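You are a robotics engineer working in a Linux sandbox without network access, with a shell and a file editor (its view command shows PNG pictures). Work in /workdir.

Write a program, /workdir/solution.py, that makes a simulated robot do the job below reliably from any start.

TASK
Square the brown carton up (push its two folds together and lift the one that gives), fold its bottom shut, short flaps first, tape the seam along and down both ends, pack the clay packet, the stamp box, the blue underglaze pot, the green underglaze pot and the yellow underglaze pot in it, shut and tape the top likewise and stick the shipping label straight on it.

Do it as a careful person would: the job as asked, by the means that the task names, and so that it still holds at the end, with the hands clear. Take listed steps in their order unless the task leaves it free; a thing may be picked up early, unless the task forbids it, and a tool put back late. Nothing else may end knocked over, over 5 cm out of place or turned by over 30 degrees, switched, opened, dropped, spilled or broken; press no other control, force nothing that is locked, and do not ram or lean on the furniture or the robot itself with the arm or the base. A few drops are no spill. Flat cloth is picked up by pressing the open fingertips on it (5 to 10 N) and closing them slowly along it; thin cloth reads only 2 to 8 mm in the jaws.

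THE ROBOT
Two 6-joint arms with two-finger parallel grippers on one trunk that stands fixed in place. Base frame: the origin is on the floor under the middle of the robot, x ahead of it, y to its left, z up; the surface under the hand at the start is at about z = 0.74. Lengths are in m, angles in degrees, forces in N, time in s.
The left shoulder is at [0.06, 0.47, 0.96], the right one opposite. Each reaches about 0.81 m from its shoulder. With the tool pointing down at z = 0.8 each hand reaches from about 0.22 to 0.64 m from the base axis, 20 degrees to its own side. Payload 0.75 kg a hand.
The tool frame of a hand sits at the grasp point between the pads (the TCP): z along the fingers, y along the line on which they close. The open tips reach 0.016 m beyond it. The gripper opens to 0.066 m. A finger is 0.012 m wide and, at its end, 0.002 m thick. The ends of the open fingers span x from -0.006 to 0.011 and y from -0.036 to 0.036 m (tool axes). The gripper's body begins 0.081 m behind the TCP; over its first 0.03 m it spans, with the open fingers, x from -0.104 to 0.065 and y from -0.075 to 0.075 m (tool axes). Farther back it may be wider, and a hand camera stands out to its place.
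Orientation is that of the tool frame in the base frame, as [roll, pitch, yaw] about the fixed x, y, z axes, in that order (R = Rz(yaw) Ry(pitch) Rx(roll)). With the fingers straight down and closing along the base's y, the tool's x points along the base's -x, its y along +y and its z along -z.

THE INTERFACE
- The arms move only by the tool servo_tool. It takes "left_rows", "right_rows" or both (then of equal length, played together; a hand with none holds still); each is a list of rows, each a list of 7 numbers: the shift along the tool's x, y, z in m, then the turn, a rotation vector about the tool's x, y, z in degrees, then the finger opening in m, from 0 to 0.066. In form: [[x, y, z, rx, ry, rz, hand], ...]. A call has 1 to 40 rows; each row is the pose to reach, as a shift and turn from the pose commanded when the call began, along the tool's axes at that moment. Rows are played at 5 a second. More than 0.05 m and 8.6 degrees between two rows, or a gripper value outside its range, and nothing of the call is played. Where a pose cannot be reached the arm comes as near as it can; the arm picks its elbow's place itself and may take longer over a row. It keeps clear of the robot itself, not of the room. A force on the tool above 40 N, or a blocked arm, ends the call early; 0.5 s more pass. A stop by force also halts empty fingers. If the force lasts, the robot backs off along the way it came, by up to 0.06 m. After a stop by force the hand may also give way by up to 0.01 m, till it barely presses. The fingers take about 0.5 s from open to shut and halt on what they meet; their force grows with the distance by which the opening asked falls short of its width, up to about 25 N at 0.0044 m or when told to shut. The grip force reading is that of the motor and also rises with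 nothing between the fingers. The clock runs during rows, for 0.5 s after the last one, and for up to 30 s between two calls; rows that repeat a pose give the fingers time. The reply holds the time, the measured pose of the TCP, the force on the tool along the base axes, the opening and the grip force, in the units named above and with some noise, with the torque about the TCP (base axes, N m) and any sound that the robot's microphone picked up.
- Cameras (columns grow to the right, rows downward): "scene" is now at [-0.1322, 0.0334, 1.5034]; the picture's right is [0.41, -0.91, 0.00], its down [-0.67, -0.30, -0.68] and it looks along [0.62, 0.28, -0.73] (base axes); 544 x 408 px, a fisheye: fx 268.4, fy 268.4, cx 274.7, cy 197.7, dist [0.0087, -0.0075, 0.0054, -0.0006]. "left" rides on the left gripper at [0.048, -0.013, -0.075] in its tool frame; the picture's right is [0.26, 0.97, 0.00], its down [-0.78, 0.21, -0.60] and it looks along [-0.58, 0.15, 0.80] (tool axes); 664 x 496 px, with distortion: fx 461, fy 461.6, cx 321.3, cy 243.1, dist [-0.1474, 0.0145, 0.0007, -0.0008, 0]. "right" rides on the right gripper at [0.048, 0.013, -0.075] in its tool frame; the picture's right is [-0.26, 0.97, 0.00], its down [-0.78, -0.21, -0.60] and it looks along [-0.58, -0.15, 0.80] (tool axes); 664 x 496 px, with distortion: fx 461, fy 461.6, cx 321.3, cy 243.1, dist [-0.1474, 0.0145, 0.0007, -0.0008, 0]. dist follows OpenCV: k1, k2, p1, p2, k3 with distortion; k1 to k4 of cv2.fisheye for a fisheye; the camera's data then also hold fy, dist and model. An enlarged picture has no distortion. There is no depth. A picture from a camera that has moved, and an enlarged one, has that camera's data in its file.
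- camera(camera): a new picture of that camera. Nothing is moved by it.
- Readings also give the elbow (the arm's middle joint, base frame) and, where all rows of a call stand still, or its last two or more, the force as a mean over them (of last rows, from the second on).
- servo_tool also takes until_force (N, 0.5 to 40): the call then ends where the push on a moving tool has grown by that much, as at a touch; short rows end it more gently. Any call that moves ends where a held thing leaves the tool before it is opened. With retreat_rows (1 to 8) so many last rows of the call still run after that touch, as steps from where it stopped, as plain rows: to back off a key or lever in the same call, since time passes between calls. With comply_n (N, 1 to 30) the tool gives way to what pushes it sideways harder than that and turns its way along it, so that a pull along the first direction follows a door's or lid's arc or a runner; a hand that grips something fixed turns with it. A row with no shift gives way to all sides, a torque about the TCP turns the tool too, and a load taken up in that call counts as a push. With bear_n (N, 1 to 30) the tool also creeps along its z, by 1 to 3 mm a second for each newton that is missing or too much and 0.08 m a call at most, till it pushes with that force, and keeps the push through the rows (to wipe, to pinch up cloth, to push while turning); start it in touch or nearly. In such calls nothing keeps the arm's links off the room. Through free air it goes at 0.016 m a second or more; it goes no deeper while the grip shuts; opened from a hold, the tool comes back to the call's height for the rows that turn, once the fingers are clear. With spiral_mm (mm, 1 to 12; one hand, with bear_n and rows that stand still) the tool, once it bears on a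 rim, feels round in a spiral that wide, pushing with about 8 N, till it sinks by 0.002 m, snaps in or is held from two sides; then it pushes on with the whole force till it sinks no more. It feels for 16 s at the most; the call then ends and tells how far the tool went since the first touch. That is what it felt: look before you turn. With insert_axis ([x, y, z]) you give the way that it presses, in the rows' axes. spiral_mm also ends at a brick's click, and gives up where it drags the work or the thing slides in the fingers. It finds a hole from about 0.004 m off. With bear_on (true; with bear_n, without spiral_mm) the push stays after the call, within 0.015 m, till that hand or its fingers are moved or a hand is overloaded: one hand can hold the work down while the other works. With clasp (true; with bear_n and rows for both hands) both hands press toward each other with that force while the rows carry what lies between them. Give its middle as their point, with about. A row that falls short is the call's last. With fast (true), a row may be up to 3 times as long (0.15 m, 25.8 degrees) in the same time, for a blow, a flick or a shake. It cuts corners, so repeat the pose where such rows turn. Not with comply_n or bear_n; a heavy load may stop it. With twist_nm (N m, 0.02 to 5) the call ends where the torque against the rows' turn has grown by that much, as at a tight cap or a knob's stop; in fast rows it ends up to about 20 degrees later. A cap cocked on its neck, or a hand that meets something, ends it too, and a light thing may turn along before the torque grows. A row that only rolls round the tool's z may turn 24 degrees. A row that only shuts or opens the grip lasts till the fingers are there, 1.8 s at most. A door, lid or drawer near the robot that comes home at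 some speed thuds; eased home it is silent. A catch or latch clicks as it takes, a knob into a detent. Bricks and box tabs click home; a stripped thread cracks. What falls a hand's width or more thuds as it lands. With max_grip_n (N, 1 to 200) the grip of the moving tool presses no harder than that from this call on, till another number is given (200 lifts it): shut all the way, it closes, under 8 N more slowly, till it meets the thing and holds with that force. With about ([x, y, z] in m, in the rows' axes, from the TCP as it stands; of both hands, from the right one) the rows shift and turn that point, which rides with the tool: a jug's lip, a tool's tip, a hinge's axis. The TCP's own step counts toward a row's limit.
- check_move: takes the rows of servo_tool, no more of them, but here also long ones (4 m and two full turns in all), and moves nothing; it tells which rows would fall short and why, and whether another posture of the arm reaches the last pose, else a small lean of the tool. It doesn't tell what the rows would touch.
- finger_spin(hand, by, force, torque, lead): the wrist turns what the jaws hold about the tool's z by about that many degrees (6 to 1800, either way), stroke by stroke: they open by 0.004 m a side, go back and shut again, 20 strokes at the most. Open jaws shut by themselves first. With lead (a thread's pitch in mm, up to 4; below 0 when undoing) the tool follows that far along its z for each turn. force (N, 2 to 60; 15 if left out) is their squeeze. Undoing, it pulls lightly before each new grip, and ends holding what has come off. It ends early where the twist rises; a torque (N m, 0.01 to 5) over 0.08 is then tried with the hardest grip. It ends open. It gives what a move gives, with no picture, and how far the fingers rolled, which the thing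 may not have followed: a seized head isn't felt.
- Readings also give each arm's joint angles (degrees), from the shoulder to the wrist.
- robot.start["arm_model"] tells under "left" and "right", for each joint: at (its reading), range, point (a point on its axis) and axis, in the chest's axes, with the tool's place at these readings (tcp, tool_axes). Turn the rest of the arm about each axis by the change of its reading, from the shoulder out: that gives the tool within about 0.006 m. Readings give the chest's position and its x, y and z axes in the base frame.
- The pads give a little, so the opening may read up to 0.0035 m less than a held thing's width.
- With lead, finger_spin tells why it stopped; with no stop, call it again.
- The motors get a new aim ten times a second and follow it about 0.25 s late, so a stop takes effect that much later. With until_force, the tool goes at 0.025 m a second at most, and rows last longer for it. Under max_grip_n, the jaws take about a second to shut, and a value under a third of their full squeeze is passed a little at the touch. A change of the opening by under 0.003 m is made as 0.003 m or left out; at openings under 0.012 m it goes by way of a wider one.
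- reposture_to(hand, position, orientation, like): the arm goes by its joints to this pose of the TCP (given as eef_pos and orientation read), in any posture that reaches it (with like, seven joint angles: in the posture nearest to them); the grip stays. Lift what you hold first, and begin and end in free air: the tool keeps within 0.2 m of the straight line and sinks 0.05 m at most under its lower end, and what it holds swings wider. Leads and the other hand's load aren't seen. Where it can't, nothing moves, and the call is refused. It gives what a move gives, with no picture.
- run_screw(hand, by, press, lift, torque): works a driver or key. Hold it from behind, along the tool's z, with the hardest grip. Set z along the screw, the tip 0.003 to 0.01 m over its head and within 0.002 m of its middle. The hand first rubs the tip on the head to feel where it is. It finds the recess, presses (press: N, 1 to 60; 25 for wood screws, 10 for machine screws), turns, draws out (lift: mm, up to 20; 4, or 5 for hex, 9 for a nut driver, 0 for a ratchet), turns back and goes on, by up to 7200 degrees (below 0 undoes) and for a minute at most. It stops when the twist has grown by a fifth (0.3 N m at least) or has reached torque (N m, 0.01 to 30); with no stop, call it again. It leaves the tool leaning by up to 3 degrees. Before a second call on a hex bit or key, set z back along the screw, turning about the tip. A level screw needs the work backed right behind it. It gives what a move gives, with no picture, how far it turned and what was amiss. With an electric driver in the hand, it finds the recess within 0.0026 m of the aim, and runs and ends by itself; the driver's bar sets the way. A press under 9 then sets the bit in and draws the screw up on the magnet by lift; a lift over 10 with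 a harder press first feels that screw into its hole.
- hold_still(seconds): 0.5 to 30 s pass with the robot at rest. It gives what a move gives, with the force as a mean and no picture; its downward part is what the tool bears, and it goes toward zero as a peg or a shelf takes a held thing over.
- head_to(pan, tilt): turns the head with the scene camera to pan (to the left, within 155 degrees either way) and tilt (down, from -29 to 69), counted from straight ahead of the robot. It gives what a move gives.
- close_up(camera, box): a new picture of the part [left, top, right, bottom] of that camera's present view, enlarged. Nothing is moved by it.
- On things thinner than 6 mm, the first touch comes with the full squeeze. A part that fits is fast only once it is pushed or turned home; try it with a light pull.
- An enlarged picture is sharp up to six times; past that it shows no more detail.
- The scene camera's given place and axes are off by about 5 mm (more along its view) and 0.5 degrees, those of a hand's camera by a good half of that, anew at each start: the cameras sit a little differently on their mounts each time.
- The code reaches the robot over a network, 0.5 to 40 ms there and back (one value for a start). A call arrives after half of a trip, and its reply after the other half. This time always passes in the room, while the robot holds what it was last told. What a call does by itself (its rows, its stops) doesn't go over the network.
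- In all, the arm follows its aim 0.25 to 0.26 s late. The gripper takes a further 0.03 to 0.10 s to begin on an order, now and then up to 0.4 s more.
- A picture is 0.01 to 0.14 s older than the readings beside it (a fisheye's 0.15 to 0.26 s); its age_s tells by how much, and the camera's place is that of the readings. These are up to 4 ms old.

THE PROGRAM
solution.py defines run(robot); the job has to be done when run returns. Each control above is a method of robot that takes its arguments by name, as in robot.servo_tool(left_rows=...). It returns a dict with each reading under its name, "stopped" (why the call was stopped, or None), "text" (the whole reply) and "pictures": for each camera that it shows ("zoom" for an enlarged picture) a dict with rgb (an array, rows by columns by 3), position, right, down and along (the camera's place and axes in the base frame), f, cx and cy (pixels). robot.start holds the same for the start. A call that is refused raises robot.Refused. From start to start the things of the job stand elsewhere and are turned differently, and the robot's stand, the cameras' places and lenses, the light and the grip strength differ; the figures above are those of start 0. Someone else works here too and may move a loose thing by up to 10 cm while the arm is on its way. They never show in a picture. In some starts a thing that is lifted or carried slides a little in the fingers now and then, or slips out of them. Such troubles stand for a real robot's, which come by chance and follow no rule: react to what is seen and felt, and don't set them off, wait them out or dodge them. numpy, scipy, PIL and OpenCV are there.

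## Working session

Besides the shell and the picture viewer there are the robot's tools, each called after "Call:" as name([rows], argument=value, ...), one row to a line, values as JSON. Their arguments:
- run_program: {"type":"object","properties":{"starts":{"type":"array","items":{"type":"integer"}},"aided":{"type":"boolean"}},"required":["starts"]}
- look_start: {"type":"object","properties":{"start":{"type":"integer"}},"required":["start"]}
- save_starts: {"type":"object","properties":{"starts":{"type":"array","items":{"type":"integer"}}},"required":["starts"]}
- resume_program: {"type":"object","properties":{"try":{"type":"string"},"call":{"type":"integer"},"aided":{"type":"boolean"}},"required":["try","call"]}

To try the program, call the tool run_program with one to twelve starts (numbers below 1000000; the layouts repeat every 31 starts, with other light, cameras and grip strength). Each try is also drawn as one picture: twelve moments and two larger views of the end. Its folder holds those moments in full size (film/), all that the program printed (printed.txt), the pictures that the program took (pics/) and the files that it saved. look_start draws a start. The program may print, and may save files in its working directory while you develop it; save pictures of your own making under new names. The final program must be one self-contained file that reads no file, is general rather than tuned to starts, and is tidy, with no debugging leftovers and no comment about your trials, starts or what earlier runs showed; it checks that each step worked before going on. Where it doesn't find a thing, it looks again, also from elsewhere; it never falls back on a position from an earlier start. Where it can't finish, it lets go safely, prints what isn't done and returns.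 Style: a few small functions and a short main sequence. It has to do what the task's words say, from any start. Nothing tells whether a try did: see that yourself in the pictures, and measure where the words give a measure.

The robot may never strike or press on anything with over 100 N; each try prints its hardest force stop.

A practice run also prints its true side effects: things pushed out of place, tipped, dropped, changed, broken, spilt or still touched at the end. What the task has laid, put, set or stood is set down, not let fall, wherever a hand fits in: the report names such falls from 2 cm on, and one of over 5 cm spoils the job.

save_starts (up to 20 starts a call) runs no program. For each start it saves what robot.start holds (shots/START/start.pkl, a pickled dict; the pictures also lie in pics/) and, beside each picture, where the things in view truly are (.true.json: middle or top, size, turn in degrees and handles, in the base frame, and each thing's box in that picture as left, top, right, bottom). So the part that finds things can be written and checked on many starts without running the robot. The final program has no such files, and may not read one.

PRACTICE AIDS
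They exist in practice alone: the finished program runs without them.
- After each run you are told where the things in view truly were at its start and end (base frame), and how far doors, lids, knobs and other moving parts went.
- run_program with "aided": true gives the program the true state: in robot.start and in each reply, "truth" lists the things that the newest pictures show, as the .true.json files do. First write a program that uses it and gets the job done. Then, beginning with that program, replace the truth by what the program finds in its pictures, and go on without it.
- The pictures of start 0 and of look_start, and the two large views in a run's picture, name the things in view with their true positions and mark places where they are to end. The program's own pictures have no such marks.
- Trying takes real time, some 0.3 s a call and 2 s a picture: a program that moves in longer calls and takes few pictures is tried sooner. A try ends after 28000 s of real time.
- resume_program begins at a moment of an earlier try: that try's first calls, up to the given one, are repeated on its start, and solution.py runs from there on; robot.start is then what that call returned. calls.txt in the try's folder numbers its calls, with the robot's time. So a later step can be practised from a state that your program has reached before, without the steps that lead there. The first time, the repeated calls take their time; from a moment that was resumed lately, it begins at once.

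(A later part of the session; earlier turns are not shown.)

View /workdir/tmp/m.png

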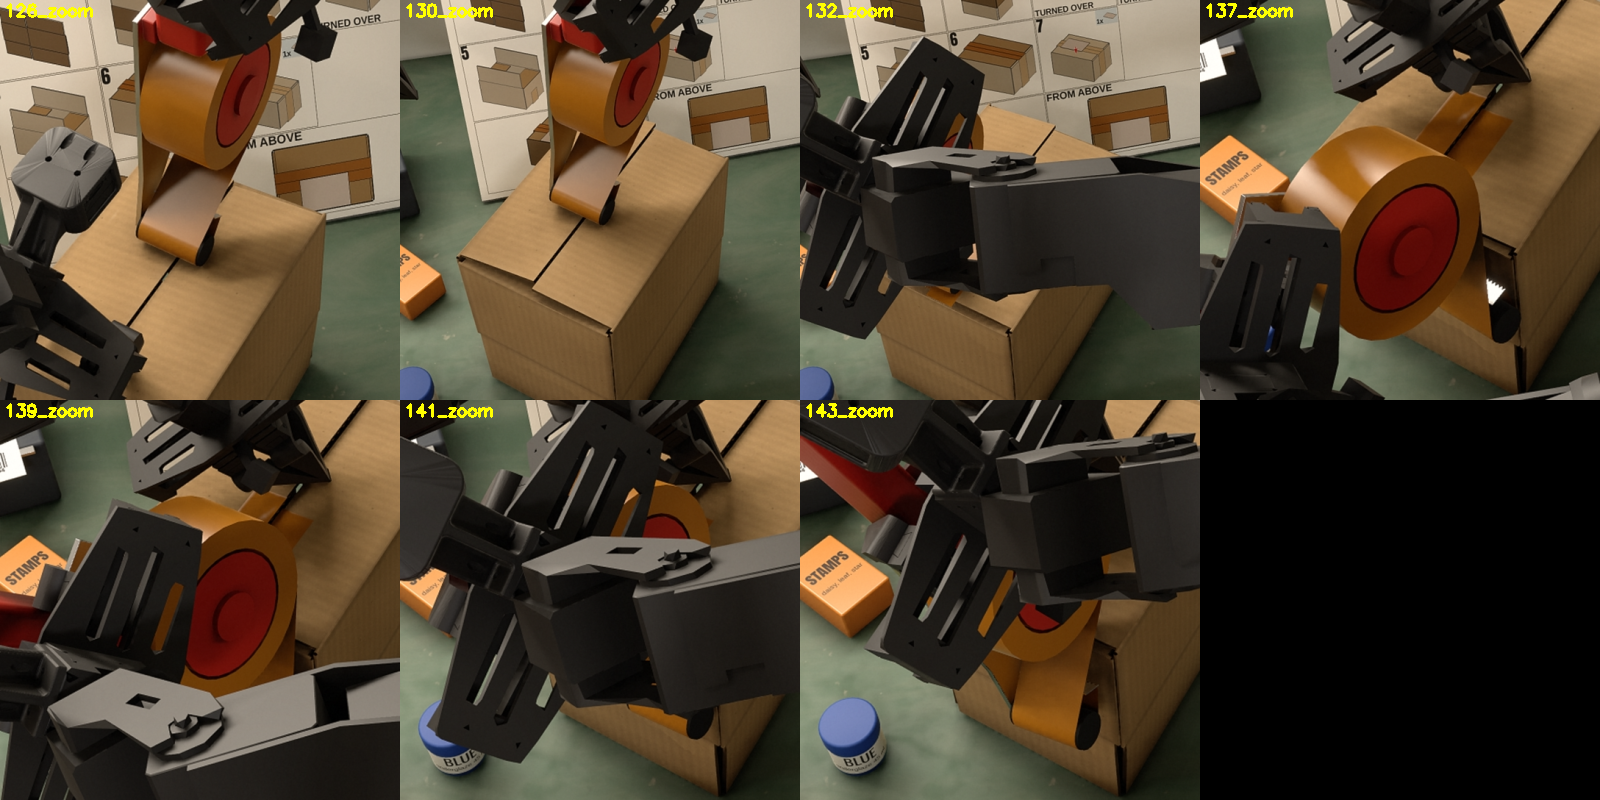

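```bash
cd /workdir; ls; ls dev; wc -l dev/*.py
```

```text
__pycache__
dev
pics
runs
shots
solution.py
start0
tmp
all.py
b.sh
dbg.py
e1.py
e10.py
e2.py
e3.py
e4.py
e5.py
e6.py
e7.py
e8.py
e9.py
gunlib.py
k.sh
l.sh
lib.py
m.py
mock.py
old
p0_base.py
p2_moves.py
p3_flaps.py
x10.py
  473 dev/all.py
   69 dev/dbg.py
   37 dev/e1.py
   37 dev/e10.py
   33 dev/e2.py
   22 dev/e3.py
   15 dev/e4.py
   26 dev/e5.py
   22 dev/e6.py
   19 dev/e7.py
    6 dev/e8.py
   22 dev/e9.py
   21 dev/gunlib.py
  174 dev/lib.py
   26 dev/m.py
   36 dev/mock.py
  306 dev/p0_base.py
   23 dev/p2_moves.py
   75 dev/p3_flaps.py
   16 dev/x10.py
 1458 total
```

```bash
cd /workdir; cat dev/p0_base.py; cat dev/p2_moves.py
```

```text
from collections import namedtuple

import cv2
import numpy as np
from scipy.optimize import least_squares
from scipy.spatial.transform import Rotation

TABLE = 0.74
X, Y, Z = np.eye(3)
ZERO = np.zeros(3)


class Failure(Exception):
    """A step did not work."""


# ---------------------------------------------------------------- geometry

def vec(*values):
    return np.array(values, float)


def norm(v):
    return float(np.linalg.norm(v))


def unit(v):
    return np.asarray(v, float) / norm(v)


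def cos(degrees):
    return np.cos(np.radians(degrees))


def sin(degrees):
    return np.sin(np.radians(degrees))


def wrap(degrees, period=360):
    return (degrees + period / 2) % period - period / 2


def heading(degrees):
    return vec(cos(degrees), sin(degrees), 0)


def azimuth(v):
    return float(np.degrees(np.arctan2(v[1], v[0])))


def level(p, z=0.0):
    return vec(p[0], p[1], z)


def turned(rotvec):
    return Rotation.from_rotvec(rotvec, degrees=True).as_matrix()


def rot(axis, degrees):
    return turned(unit(axis) * degrees)


def rotvec(R):
    return Rotation.from_matrix(R).as_rotvec(degrees=True)


def frame(z, y=None, x=None):
    """Tool axes with the fingers along z, and y or x as near as can be to the one given."""
    z = unit(z)
    y = unit(np.cross(z, x) if y is None else y - np.dot(y, z) * z)
    return np.column_stack([np.cross(y, z), y, z])


def sloped(direction, degrees):
    """A level direction, tipped down."""
    return direction * cos(degrees) - Z * sin(degrees)


DOWN = frame(-Z, Y)


# ---------------------------------------------------------------- arms

UPPER_ARM, FOREARM, HAND, BEND = 0.3058, 0.3, 0.1997, 11.27
TIP, OPEN, REACH = 0.016, 0.066, 0.58
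JOINT_RANGE = np.array([[-172, 172], [-100, 68], [5, 175], [-172, 172], [-102, 124], [-172, 172]])
STIFFNESS = vec(75, 230, 160, 100, 170, 12)
FRICTION = vec(0.25, 0.5, 0.38, 0.14, 0.12, 0.38)
SAG = vec(0, 0.4, 0.1, 0, 0, 0)

# A waypoint: place, axes, opening, and the force that the hand is to exert. None keeps what was.
Way = namedtuple('Way', 'p R grip push', defaults=(None,) * 4)


class Arm:
    """The readings, the aim and the kinematics of one arm."""

    def __init__(self, side, reply):
        self.side, self.sign = side, 1 if side == 'left' else -1
        self.shoulder = vec(0.06, 0.47 * self.sign, 0.96)
        self.hold(0, ZERO, ZERO)
        self.read(reply)
        self.aim_here(min(self.width, OPEN))

    def read(self, reply):
        key = self.side + '_'
        if key + 'eef_pos' in reply:
            self.p = np.array(reply[key + 'eef_pos'])
            self.R = Rotation.from_euler('xyz', reply[key + 'orientation'], degrees=True).as_matrix()
            self.force = np.array(reply[key + 'contact_force'])
            self.width = reply[key + 'width']
            self.q = np.array(reply[key + 'joint angles'])[[0, 1, 3, 4, 5, 6]]

    def hold(self, weight, middle, lever):
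        """The weight in the hand, its middle and the point that pushes (tool axes)."""
        self.weight, self.middle, self.lever = weight, middle, lever

    def aim_here(self, grip):
        self.goal = Way(self.p, self.R, grip, ZERO)
        self.command = (self.p, self.R)
        self.goal_q, self.slack = self.q, np.zeros(6)

    def chain(self, q):
        """The tool's place and axes, the joints' axes and a point on each."""
        base = rot(Z, -self.sign * q[0])
        elbow = self.shoulder + base @ rot(Y, q[1] + BEND) @ Z * UPPER_ARM
        fore = base @ rot(Y, q[1] + q[2])
        wrist = elbow + fore @ Z * FOREARM
        roll = fore @ rot(Z, -self.sign * q[3])
        R = roll @ rot(Y, q[4]) @ rot(Z, -self.sign * q[5])
        axes = [-self.sign * Z, base @ Y, base @ Y, -self.sign * fore @ Z, roll @ Y, -self.sign * R @ Z]
        return wrist + R @ Z * HAND, R, np.array(axes), np.array([self.shoulder] * 2 + [elbow] + [wrist] * 3)

    def solve(self, p, R, near=None):
        """Joint angles for a pose (those nearest to near, else with the wrist bent down), or None."""
        w = p - R @ Z * HAND - self.shoulder
        d = norm(w)
        if not 0.1 < d < UPPER_ARM + FOREARM - 0.003:
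            return None
        lean = np.degrees(np.arctan2(norm(w[:2]), w[2]))
        upper = lean - np.degrees(np.arccos((UPPER_ARM ** 2 + d * d - FOREARM ** 2) / (2 * UPPER_ARM * d))) - BEND
        fore = lean + np.degrees(np.arccos((FOREARM ** 2 + d * d - UPPER_ARM ** 2) / (2 * FOREARM * d)))
        M = (rot(Z, azimuth(w)) @ rot(Y, fore)).T @ R
        found = []
        for s in (1, -1):
            q = vec(-self.sign * azimuth(w), upper, fore - upper, -self.sign * azimuth(s * M[:, 2]),
                    s * np.degrees(np.arccos(np.clip(M[2, 2], -1, 1))), -self.sign * azimuth(s * M[2] * (-1, 1, 1)))
            if np.all((q > JOINT_RANGE[:, 0]) & (q < JOINT_RANGE[:, 1])):
                found.append(q)
        if near is not None:
            found.sort(key=lambda q: norm(q - near))
        return found[0] if found else None

    def compensate(self, way):
        """The pose to command so that the soft joints come to rest at way and exert its push."""
        q = self.solve(way.p, way.R, self.goal_q)
        if q is None:
            return way.p, way.R
        self.slack = np.clip(self.slack + (q - self.goal_q) * 4, -FRICTION, FRICTION)
        self.goal_q = q
        _, _, axes, points = self.chain(q)
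        torque = sum(np.sum(axes * np.cross(way.p + way.R @ at - points, force), axis=1)
                     for at, force in ((self.lever, way.push), (self.middle, Z * self.weight)))
        return self.chain(q + self.slack - SAG + np.degrees(torque / STIFFNESS))[:2]

    def trim(self, gain=0.8):
        """Take what the free arm misses its goal by as an offset of the command."""
        p, R = self.command
        self.command = (p + gain * (self.p - self.goal.p), turned(gain * rotvec(self.R @ self.goal.R.T)) @ R)

    def tip(self):
        return self.p + self.R @ Z * TIP

    def touch(self, point, R, grip=None, push=None):
        """The waypoint with the fingertips at point; the hand leans from R as far as its reach needs."""
        axis = np.cross(R @ Z, point - self.shoulder)
        for lean in range(45):
            leant = rot(axis, lean) @ R
            if norm(point - leant @ Z * (HAND + TIP) - self.shoulder) < REACH:
                break
        return Way(point - leant @ Z * TIP, leant, grip, push)


def between(a, b, t):
    return Way(a.p + (b.p - a.p) * t, turned(rotvec(b.R @ a.R.T) * t) @ a.R, b.grip, a.push + (b.push - a.push) * t)


def at_tip(point, R, grip=None, push=None, across=0.0):
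    """The waypoint that puts the fingertips (or the point across from their middle) at point."""
    return Way(point - R @ vec(0, across, TIP), R, grip, push)


class Robot:
    """Both arms and the cameras."""

    def __init__(self, api):
        self.api = api
        self.left, self.right = Arm('left', api.start), Arm('right', api.start)
        self.arms = (self.left, self.right)
        self.scene = api.start['pictures'].get('scene')

    def call(self, name, **arguments):
        reply = getattr(self.api, name)(**arguments)
        for arm in self.arms:
            arm.read(reply)
        return reply

    def move(self, paths, speed=0.08, turn=30, **options):
        """Play {arm: waypoints} together, waypoint by waypoint. False if the arms were stopped."""
        paths = {arm: [path] if isinstance(path, Way) else list(path) for arm, path in paths.items()}
        steps, last = [], {arm: arm.goal for arm in paths}
        for i in range(max(map(len, paths.values()))):
            ends = {arm: Way(*(old if new is None else new for new, old in zip(path[min(i, len(path) - 1)], last[arm])))
                    for arm, path in paths.items()}
            seconds = max(max(norm(ends[a].p - last[a].p) / speed, norm(rotvec(ends[a].R @ last[a].R.T)) / turn,
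                              norm(ends[a].push - last[a].push) / 15) for a in paths)
            count = max(1, int(np.ceil(seconds * 5 - 1e-6)))
            steps += [{a: between(last[a], ends[a], (k + 1) / count) for a in paths} for k in range(count)]
            last = ends
        return all(self.play(steps[i:i + 38], options) for i in range(0, len(steps), 38))

    def play(self, steps, options):
        tracks = {arm: [(*arm.compensate(step[arm]), step[arm].grip) for step in steps] for arm in steps[0]}
        gap = max(max(norm(t[0][0] - a.command[0]) / 0.045, norm(rotvec(t[0][1] @ a.command[1].T)) / 8)
                  for a, t in tracks.items())
        rows = {}
        for arm, track in tracks.items():
            p0, R0 = arm.command
            first = [(*between(Way(p0, R0, 0, ZERO), Way(*track[0][:2], 0, ZERO), k / np.ceil(gap))[:2], track[0][2])
                     for k in range(1, int(np.ceil(gap)))]
            rows[arm.side + '_rows'] = [[*map(float, R0.T @ (p - p0)), *map(float, rotvec(R0.T @ R)), float(grip)]
                                        for p, R, grip in first + track]
        reply = self.call('servo_tool', **rows, **options)
        for arm, track in tracks.items():
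            arm.goal, arm.command = steps[-1][arm], track[-1][:2]
            if reply['stopped']:
                arm.aim_here(arm.goal.grip)
        return not reply['stopped']

    def fly(self, paths, speed=0.17, turn=36):
        """A move through free air."""
        if not self.move(paths, speed, turn):
            raise Failure('an arm met something on its way')
        for arm in paths:
            arm.trim()

    def swing(self, goals, speed=0.17):
        """Go to {arm: waypoint} by the joints."""
        ends = {arm: arm.solve(way.p, way.R) for arm, way in goals.items()}
        if any(q is None for q in ends.values()):
            raise Failure('a pose is out of reach')
        poses = {arm: [arm.chain(arm.goal_q + (q - arm.goal_q) * t)[:2] for t in np.linspace(0, 1, 201)]
                 for arm, q in ends.items()}
        pace = np.max([[max(norm(b[0] - a[0]) / speed, norm(rotvec(b[1] @ a[1].T)) / 36) for a, b in zip(ps, ps[1:])]
                       for ps in poses.values()], axis=0).cumsum()
        marks = np.searchsorted(pace, np.linspace(0, pace[-1], int(pace[-1] * 5.5) + 2)[1:] - 1e-9) + 1
        self.fly({arm: [Way(*ps[k], goals[arm].grip, goals[arm].push) for k in marks] for arm, ps in poses.items()},
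                 speed * 1.1, 39)

    def picture(self, camera):
        picture = self.call('camera', camera=camera)['pictures'][camera]
        if camera == 'scene':
            self.scene = picture
        return picture

    def look(self, pan, tilt):
        self.call('head_to', pan=pan, tilt=tilt)
        return self.picture('scene')

    def zoom(self, point, radius):
        """An enlarged picture from the head's camera of what lies within radius of point."""
        u, v = project(self.scene, point)[0]
        half = radius / norm(point - self.scene['position']) * self.scene['f']
        height, width = self.scene['rgb'].shape[:2]
        box = [max(0, u - half), max(0, v - half), min(width - 1, u + half), min(height - 1, v + half)]
        return self.call('close_up', camera='scene', box=[int(b) for b in box])['pictures']['zoom']


# ---------------------------------------------------------------- cameras

def lens(picture):
    matrix = np.array([[picture['f'], 0, picture['cx']], [0, picture.get('fy', picture['f']), picture['cy']], [0, 0, 1]])
    axes = np.array([picture['right'], picture['down'], picture['along']], float)
    return matrix, np.array(picture.get('dist', np.zeros(5)), float), axes


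def project(picture, points):
    matrix, dist, axes = lens(picture)
    q = (np.reshape(points, (-1, 3)) - picture['position']) @ axes.T
    flat = q[:, :2] / np.maximum(q[:, 2:], 1e-3)
    if picture.get('model') == 'fisheye':
        return cv2.fisheye.distortPoints(flat[:, None], matrix, dist)[:, 0]
    r2 = np.minimum(np.sum(flat ** 2, axis=1, keepdims=True), 2)
    return flat * (1 + dist[0] * r2 + dist[1] * r2 ** 2) * matrix.diagonal()[:2] + matrix[:2, 2]


def rays(picture, pixels):
    matrix, dist, axes = lens(picture)
    undistort = cv2.fisheye.undistortPoints if picture.get('model') == 'fisheye' else cv2.undistortPoints
    flat = undistort(np.array(pixels, float).reshape(-1, 1, 2), matrix, dist)[:, 0]
    return flat @ axes[:2] + axes[2]


def on_level(picture, pixels, z):
    d = rays(picture, pixels)
    return picture['position'] + d * ((z - picture['position'][2]) / d[:, 2:])


# ---------------------------------------------------------------- clasping the carton

LENGTH, WIDTH, HEIGHT, FLAP, BOARD = 0.22, 0.15, 0.104, 0.075, 0.0035


def clasp_ways(bot, centre, axis, camera, half, tilts, force):
    """Both hands on opposite walls, cameras toward camera, each tilted away from that side."""
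    ways = {}
    for arm, tilt in zip(bot.arms, tilts):
        out = axis * arm.sign
        R = frame(camera * sin(tilt) - out * cos(tilt), x=camera)
        ways[arm] = at_tip(centre + out * (half + max(0.006 * sin(tilt), -0.011 * sin(tilt))), R, 0.056, -out * force)
    return ways


def together(steps):
    return {arm: [step[arm] for step in steps] for arm in steps[0]}


def shifted(ways, shift):
    return {arm: way._replace(p=way.p + shift) for arm, way in ways.items()}
```

```bash
cd /workdir; cat dev/p3_flaps.py; cat dev/gunlib.py; cat dev/x10.py; cat dev/dbg.py; cat dev/b.sh dev/k.sh dev/l.sh
```

```text
# ---------------------------------------------------------------- the flaps

# The upright carton: the middle of its upper rim, the way along the seam (toward the robot) and the way across it.
Box = namedtuple('Box', 'top t s')


def box_at(top, degrees):
    return Box(top, heading(degrees), heading(degrees - 90))


def hook(arm, hinge, way, angle, radius, R, opening, force, gap):
    """The jaws astride a flap that is bent toward way by angle, the hind fingertip gap behind its middle."""
    behind = Z * sin(angle) - way * cos(angle)
    ahead = R[:, 1] * np.sign(R[:, 1] @ way)
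    tip = hinge + (Z * cos(angle) + way * sin(angle)) * radius + behind * gap
    return arm.touch(tip + ahead * opening / 2, R, opening, -behind * force)


def on_short_flaps(bot, box, angle, radius, slope, opening, force=0, gap=0.004):
    hinge = box.top - Z * 0.004 + box.s * 0.008
    return {arm: hook(arm, hinge + box.t * arm.sign * LENGTH / 2, -box.t * arm.sign, angle, radius,
                      rot(box.t, -6) @ frame(sloped(-box.t * arm.sign, slope), x=-box.s), opening, force, gap)
            for arm in bot.arms}


def on_long_flaps(bot, box, side, angle, radius, slope, opening, force=0, gap=0.004):
    return {arm: hook(arm, box.top + box.s * arm.sign * WIDTH / 2 + box.t * arm.sign * 0.012, box.s * arm.sign * side, angle, radius,
                      frame(sloped(-box.t * arm.sign, slope), x=box.t), opening, force, gap)
            for arm in bot.arms}


def spread_long_flaps(bot, box, angle):
    """Bend both long flaps outward, out of the way of the short ones."""
    bot.swing(on_long_flaps(bot, box, 1, 0, 0.125, 60, 0.06, gap=0.028))
    bot.fly(on_long_flaps(bot, box, 1, 0, 0.052, 60, 0.06, gap=0.028))
    bot.move(together([on_long_flaps(bot, box, 1, a, 0.052, 60, 0.05, 2, 0) for a in np.linspace(0, angle, 4)]), 0.06)
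    bot.angles()
    bot.fly(together([on_long_flaps(bot, box, 1, angle / 2, radius, 60, 0.06, gap=0.02) for radius in (0.052, 0.125)]), 0.1)


def fold_short_flaps(bot, box):
    """Fold both short flaps far into the carton and hold them till they spring back no farther than level."""
    bot.swing(on_short_flaps(bot, box, 0, 0.125, 75, 0.06, gap=0.032))
    bot.fly(on_short_flaps(bot, box, 0, 0.052, 75, 0.06, gap=0.032))
    bot.move(together([on_short_flaps(bot, box, *pose) for pose in
                       ((0, 0.052, 75, 0.036, 0, 0.016), (0, 0.052, 72, 0.036, 1), (30, 0.052, 70, 0.036, 2), (60, 0.048, 68, 0.03, 2),
                        (90, 0.042, 68, 0.02, 3), (120, 0.04, 76, 0.014, 3), (145, 0.038, 86, 0.014, 4), (170, 0.038, 94, 0.014, 6))]), 0.06)
    bot.call('hold_still', seconds=8)
    bot.angles(); bot.zoom(box.top, .25)
    bot.move(together([on_short_flaps(bot, box, angle, radius, slope, 0.014, 0, 0.012) for angle, radius, slope in
                       ((140, 0.038, 86), (105, 0.035, 76), (40, 0.06, 72), (10, 0.125, 72))]))


def fold_long_flaps(bot, box):
    """Fold both long flaps shut."""
    bot.swing(on_long_flaps(bot, box, -1, -20, 0.125, 60, 0.06, gap=0.028))
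    bot.fly(on_long_flaps(bot, box, -1, -20, 0.052, 60, 0.06, gap=0.032))
    bot.move(together([on_long_flaps(bot, box, -1, *pose) for pose in
                       ((-20, 0.052, 60, 0.045, 0, 0.016), (0, 0.052, 60, 0.036, 1), (30, 0.052, 60, 0.036, 3), (60, 0.048, 58, 0.03, 4),
                        (92, 0.046, 56, 0.014, 8))]), 0.06)
    bot.call('hold_still', seconds=8)
    bot.angles(); bot.zoom(box.top, .25)


def hold_long_flaps(bot, box):
    """The left hand takes both long flaps over, with a fingertip on each."""
    left, right = bot.arms
    R = frame(sloped(-box.t, 56), x=box.t)
    spot = box.top + box.t * 0.08
    bot.move({left: [Way(left.goal.p + box.s * 0.015 + Z * 0.06, push=ZERO), left.touch(spot + box.s * 0.015 + Z * 0.07, R, 0.06)]})
    bot.angles()
    bot.move({left: [left.touch(spot + box.s * 0.012 + Z * 0.035, R, 0.06, -Z * 2), left.touch(spot + Z * 0.008, R, 0.06, -Z * 10)]}, 0.05)
    bot.fly({right: Way(right.goal.p - box.t * 0.08 + Z * 0.08, push=ZERO)})
ROLLER=vec(.235,-.033,0); NOSE=vec(.247,0,-.029)
Tg=(vec(.035,0,-.002),frame(sloped(X,54),x=X))
def hg(point,at,G,grip=0,push=None): return Way(at+G@(Tg[0]-point),G@Tg[1],grip,push)
def gw(box,t,z,be,push=ZERO,s=0):
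    T=box.t; gx=-(cos(be)*T+sin(be)*Z); gy=-sin(be)*T+cos(be)*Z; G=np.column_stack([gx,gy,np.cross(gx,gy)])
    return hg(ROLLER,box.top+T*t+Z*z+box.s*s,G,0,push)
def tp(b):
    for k,t in b.truth().items():
        if 'tape' in k: log('   G',k,{x:v for x,v in t.items() if x not in('name','box','size','picture')})
def take(b,H,yaw,box):
    R=b.right; nose=lambda y:H+rot(Z,y)@NOSE
    def up(y,a,g=0): return hg(NOSE,nose(y),rot(Z,y)@rot(Y,a),g)._replace(R=rot(Z,y)@rot(Y,max(a,36))@Tg[1])
    ok=lambda w:R.solve(w.p,w.R) is not None and R.solve(w.p,w.R)[4]>0
    yaw=next(y for y in yaw+np.array(sorted(range(-20,21),key=abs)) if all(ok(up(y,a)) for a in(0,36,55)))
    w=up(yaw,0,.05); log('yaw',yaw,ii(R.solve(w.p,w.R)))
    b.swing({R:w._replace(p=w.p+Z*.22)}); b.fly({R:w._replace(p=w.p+Z*.04)}); b.fly({R:w},.06); b.move({R:[Way(grip=0)]*7},max_grip_n=12)
    b.move({R:[up(yaw,a)._replace(push=Z*2.5) for a in(12,24,36)]},.06); b.move({R:[Way()]*4},max_grip_n=200); tp(b)
    b.move({R:up(yaw,55)}); tp(b)
    R.hold(4.5,Tg[1].T@(vec(.11,.01,0)-Tg[0]),Tg[1].T@(ROLLER-Tg[0]))
    end=azimuth(box.t)+90-(360 if R.q[5]<0 else 0); p=R.goal.p+Z*.1; p2=vec(.47,-.33,1.08)
    b.fly({R:[Way(p,push=ZERO)]+[hg(Tg[0],p+(p2-p)*k,rot(Z,yaw+(end-yaw)*k)@rot(Y,55)) for k in np.linspace(0,1,7)[1:]]})
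def main(b):
    L,R=b.arms; b.look(-12,48); box=box_at(vec(.398,-.076,.931),139); b.mem['box']=tuple(box); t=box.t
    def rep(k=''):
        g=b.truth().get('red tape gun'); b.st(box,k)
        if g: h=np.array(g['handles'][0]); log('    handle',mm([(h-box.top)@a for a in(box.t,box.s,Z)]),'foot',g['foot_top_z'][0],'w',R.width,'f',ii(R.force))
    b.quiet=True
    b.move({R:[gw(box,-.126,0,105,t*3),gw(box,-.126,.035,100,Z*2),gw(box,-.10,.04,90,t*2)]},.05); rep('over')
    b.move({R:[gw(box,-.085,.014,80,t*2-Z*3),gw(box,-.04,.014,80,t*2-Z*3)]},.05); rep('top'); b.zoom(box.top-t*.05+Z*.03,.14)
    b.move({R:gw(box,0,.014,80,t*2-Z*3)},.05); rep('mid')
    RL=frame(sloped(heading(-80),50),x=-X)
    b.fly({L:[Way(L.goal.p+Z*.03+t*.02,push=ZERO),Way(L.goal.p+Z*.05+t*.06+box.s*.12),L.touch(box.top+box.s*.2+Z*.05,RL,0)]}); rep('left off'); b.zoom(box.top,.17)
    b.move({R:gw(box,.09,.014,55,t*2-Z*3)},.05); rep('end'); b.zoom(box.top,.17)
    b.fly({L:L.touch(box.top-t*.02+Z*.04,RL)}); b.move({L:L.touch(box.top-t*.02+Z*.003,RL,0,-Z*12)},.04); rep('L')
    b.move({R:[gw(box,.115,.02,50,t*2),gw(box,.14,.005,42,t*2),gw(box,.14,-.04,40,-Z*2),gw(box,.126,-.05,40,-t*3)]},.04); rep('wall'); b.zoom(box.top+t*.11,.12)
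    for be in(52,62,72):
        b.move({R:gw(box,.126,-.05,be,-t*3)}); rep(be); b.zoom(box.top+t*.11,.12)

# ---- DEV ONLY
import builtins, json, pickle
np.set_printoptions(precision=4, suppress=True, linewidth=200)
LOG = None
RESUME = None
def log(*a):
    global LOG
    if LOG is None: LOG = open('log.txt', 'w')
    builtins.print(*a, file=LOG, flush=True)
def mm(v): return ','.join(str(int(round(x * 1000))) for x in v)
def ii(v): return ','.join(str(int(round(x))) for x in v)
Arm.__str__ = lambda s: f"{s.side[0].upper()} p{mm(s.p)} e{mm(s.p-s.goal.p)} r{ii(rotvec(s.R@s.goal.R.T))} f{ii(s.force)} w{s.width*1000:.0f} q{ii(s.q)} |"
_Robot = Robot
class Robot(_Robot):
    def __init__(s, api):
        s.n = 0; s.last = api.start; s.quiet = False; s.mem = {}
        if RESUME:
            s.api = api; st = pickle.loads(RESUME); s.n = st['n']; s.mem = st['mem']
            s.left, s.right = Arm.__new__(Arm), Arm.__new__(Arm); s.arms = (s.left, s.right)
            for a, k in zip(s.arms, ('left', 'right')): a.hold(0, ZERO, ZERO); a.__dict__.update(st[k]); a.goal = Way(*a.goal); a.goal_q = a.q
            s.scene = dict(st['scene'], rgb=np.zeros((408, 544, 3), np.uint8))
        else: super().__init__(api)
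        s.sf = open('state.pkl', 'wb')
    def save(s):
        st = dict(n=s.n, mem=s.mem, scene={k: v for k, v in s.scene.items() if k != 'rgb'}, **{a.side: dict(a.__dict__, goal=tuple(a.goal)) for a in s.arms})
        pickle.dump(st, s.sf); s.sf.flush()
    def call(s, name, **kw):
        s.save(); s.n += 1
        r = s.last = super().call(name, **kw)
        if name == 'servo_tool':
            extra = [l for l in r['text'].split('\n') if l and not l.startswith(('t:', 'left', 'right', 'chest', 'head', 'stops so far', 'truth'))]
            if extra: log('   !', s.n, *[e[:300] for e in extra])
        return r
    def play(s, steps, options):
        for a in steps[0]:
            q = a.goal_q
            for i, st in enumerate(steps):
                q2 = a.solve(st[a].p, st[a].R, q)
                if q2 is None: log('   ! no IK', s.n + 1, a.side, i, mm(st[a].p), 'd', round(norm(st[a].p - st[a].R @ Z * HAND - a.shoulder), 3)); break
                if np.abs(q2 - q).max() > 40: log('   ! jump', s.n + 1, a.side, i, ii(q), ii(q2))
                q = q2
        ok = super().play(steps, options)
        if not s.quiet or not ok: log(s.n, *steps[0])
        return ok
    def truth(s):
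        t = s.last.get('truth') or []
        return {x['name']: x for x in t}
    def angles(s):
        T = s.truth()
        log('   T', ' '.join(sorted(''.join(w[0] for w in k.split()[2:4]) + '=' + str(round(t['now'])) for k, t in T.items() if 'now' in t)), *[(mm(t.get('centre', t.get('top'))), t.get('yaw'), t.get('tilt')) for k, t in T.items() if k in ('brown carton', 'brown carton inside')])
    def st(s, box, k=''):
        T = s.truth(); B = lambda p: mm([(np.array(p) - box.top) @ a for a in (box.t, box.s, Z)])
        log(k, *[n[0] + ':' + B(T['brown carton ' + n + ' wall']['centre']) for n in ('left', 'right') if 'brown carton ' + n + ' wall' in T], *[a.side[0].upper() + B(a.tip()) + ' e' + mm(a.p - a.goal.p) for a in s.arms],
            ' '.join(sorted(''.join(w[0] for w in k.split()[2:4]) + '=' + str(round(t['now'])) for k, t in T.items() if 'now' in t and 'back wall' not in k and 'right wall' not in k)))
    def gun(s):
        t = s.truth().get('red tape gun'); log('   G', t and {k: v for k, v in t.items() if k in ('centre', 'yaw', 'tilt', 'handles', 'foot_top_z')})
    def parts(s, word='carton'):
        for k, t in s.truth().items():
            if word in k: log('   P', k, *[t[x] for x in ('centre', 'top', 'size', 'yaw', 'tilt', 'now', 'foot_top_z') if x in t])
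def loadpic(f):
    p = json.load(open(f[:-4] + '.json')); p['rgb'] = cv2.imread(f)[..., ::-1].copy()
    for k in ('position', 'right', 'down', 'along'): p[k] = np.array(p[k])
    return p
def run(api):
    b = Robot(api)
    try: main(b)
    except Failure as e: log('FAILURE', e)
    finally: b.save()
#!/bin/bash
# b.sh NAME [RUN CALL]
cd /workdir; cat dev/p?_*.py dev/dbg.py > dev/all.py; cat dev/all.py dev/$1.py > solution.py
if [ -n "$2" ]; then python3 - "$2" "$3" <<'PY'
import sys,glob,pickle
sys.path.insert(0,'/workdir/dev')
d=sorted(glob.glob(f'/workdir/runs/{sys.argv[1]}*'))[0]
f=open(d+'/state.pkl','rb'); st=[]
while True:
    try: st.append(pickle.load(f))
    except EOFError: break
st=[x for x in st if x['n']==int(sys.argv[2])][-1]
open('/workdir/solution.py','a').write(f'\nRESUME = {pickle.dumps(st)!r}\n'); print(d)
PY
fi
python3 -m py_compile solution.py
#!/bin/bash
# build + mock: k.sh NAME [RUN CALL]; Q=q for all lines, S=start
cd /workdir; dev/b.sh $@ && python3 dev/mock.py ${S:-22} $Q 2>&1 | sed 's/ e[-0-9,]* r[-0-9,]* f[-0-9,]*//g' | tail -${N:-30}
#!/bin/bash
d=$(ls -td /workdir/runs/*$2/ | head -1); cat $d/log.txt | sed 's/ [a-z][bt]=-\?0\b//g; s/(the readings.*//; s/; the commanded pose.*//' | if [ "$1" = q ]; then cat; else sed 's/ q[-0-9,]*//g'; fi | cut -c1-250; tail -8 $d/printed.txt
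```

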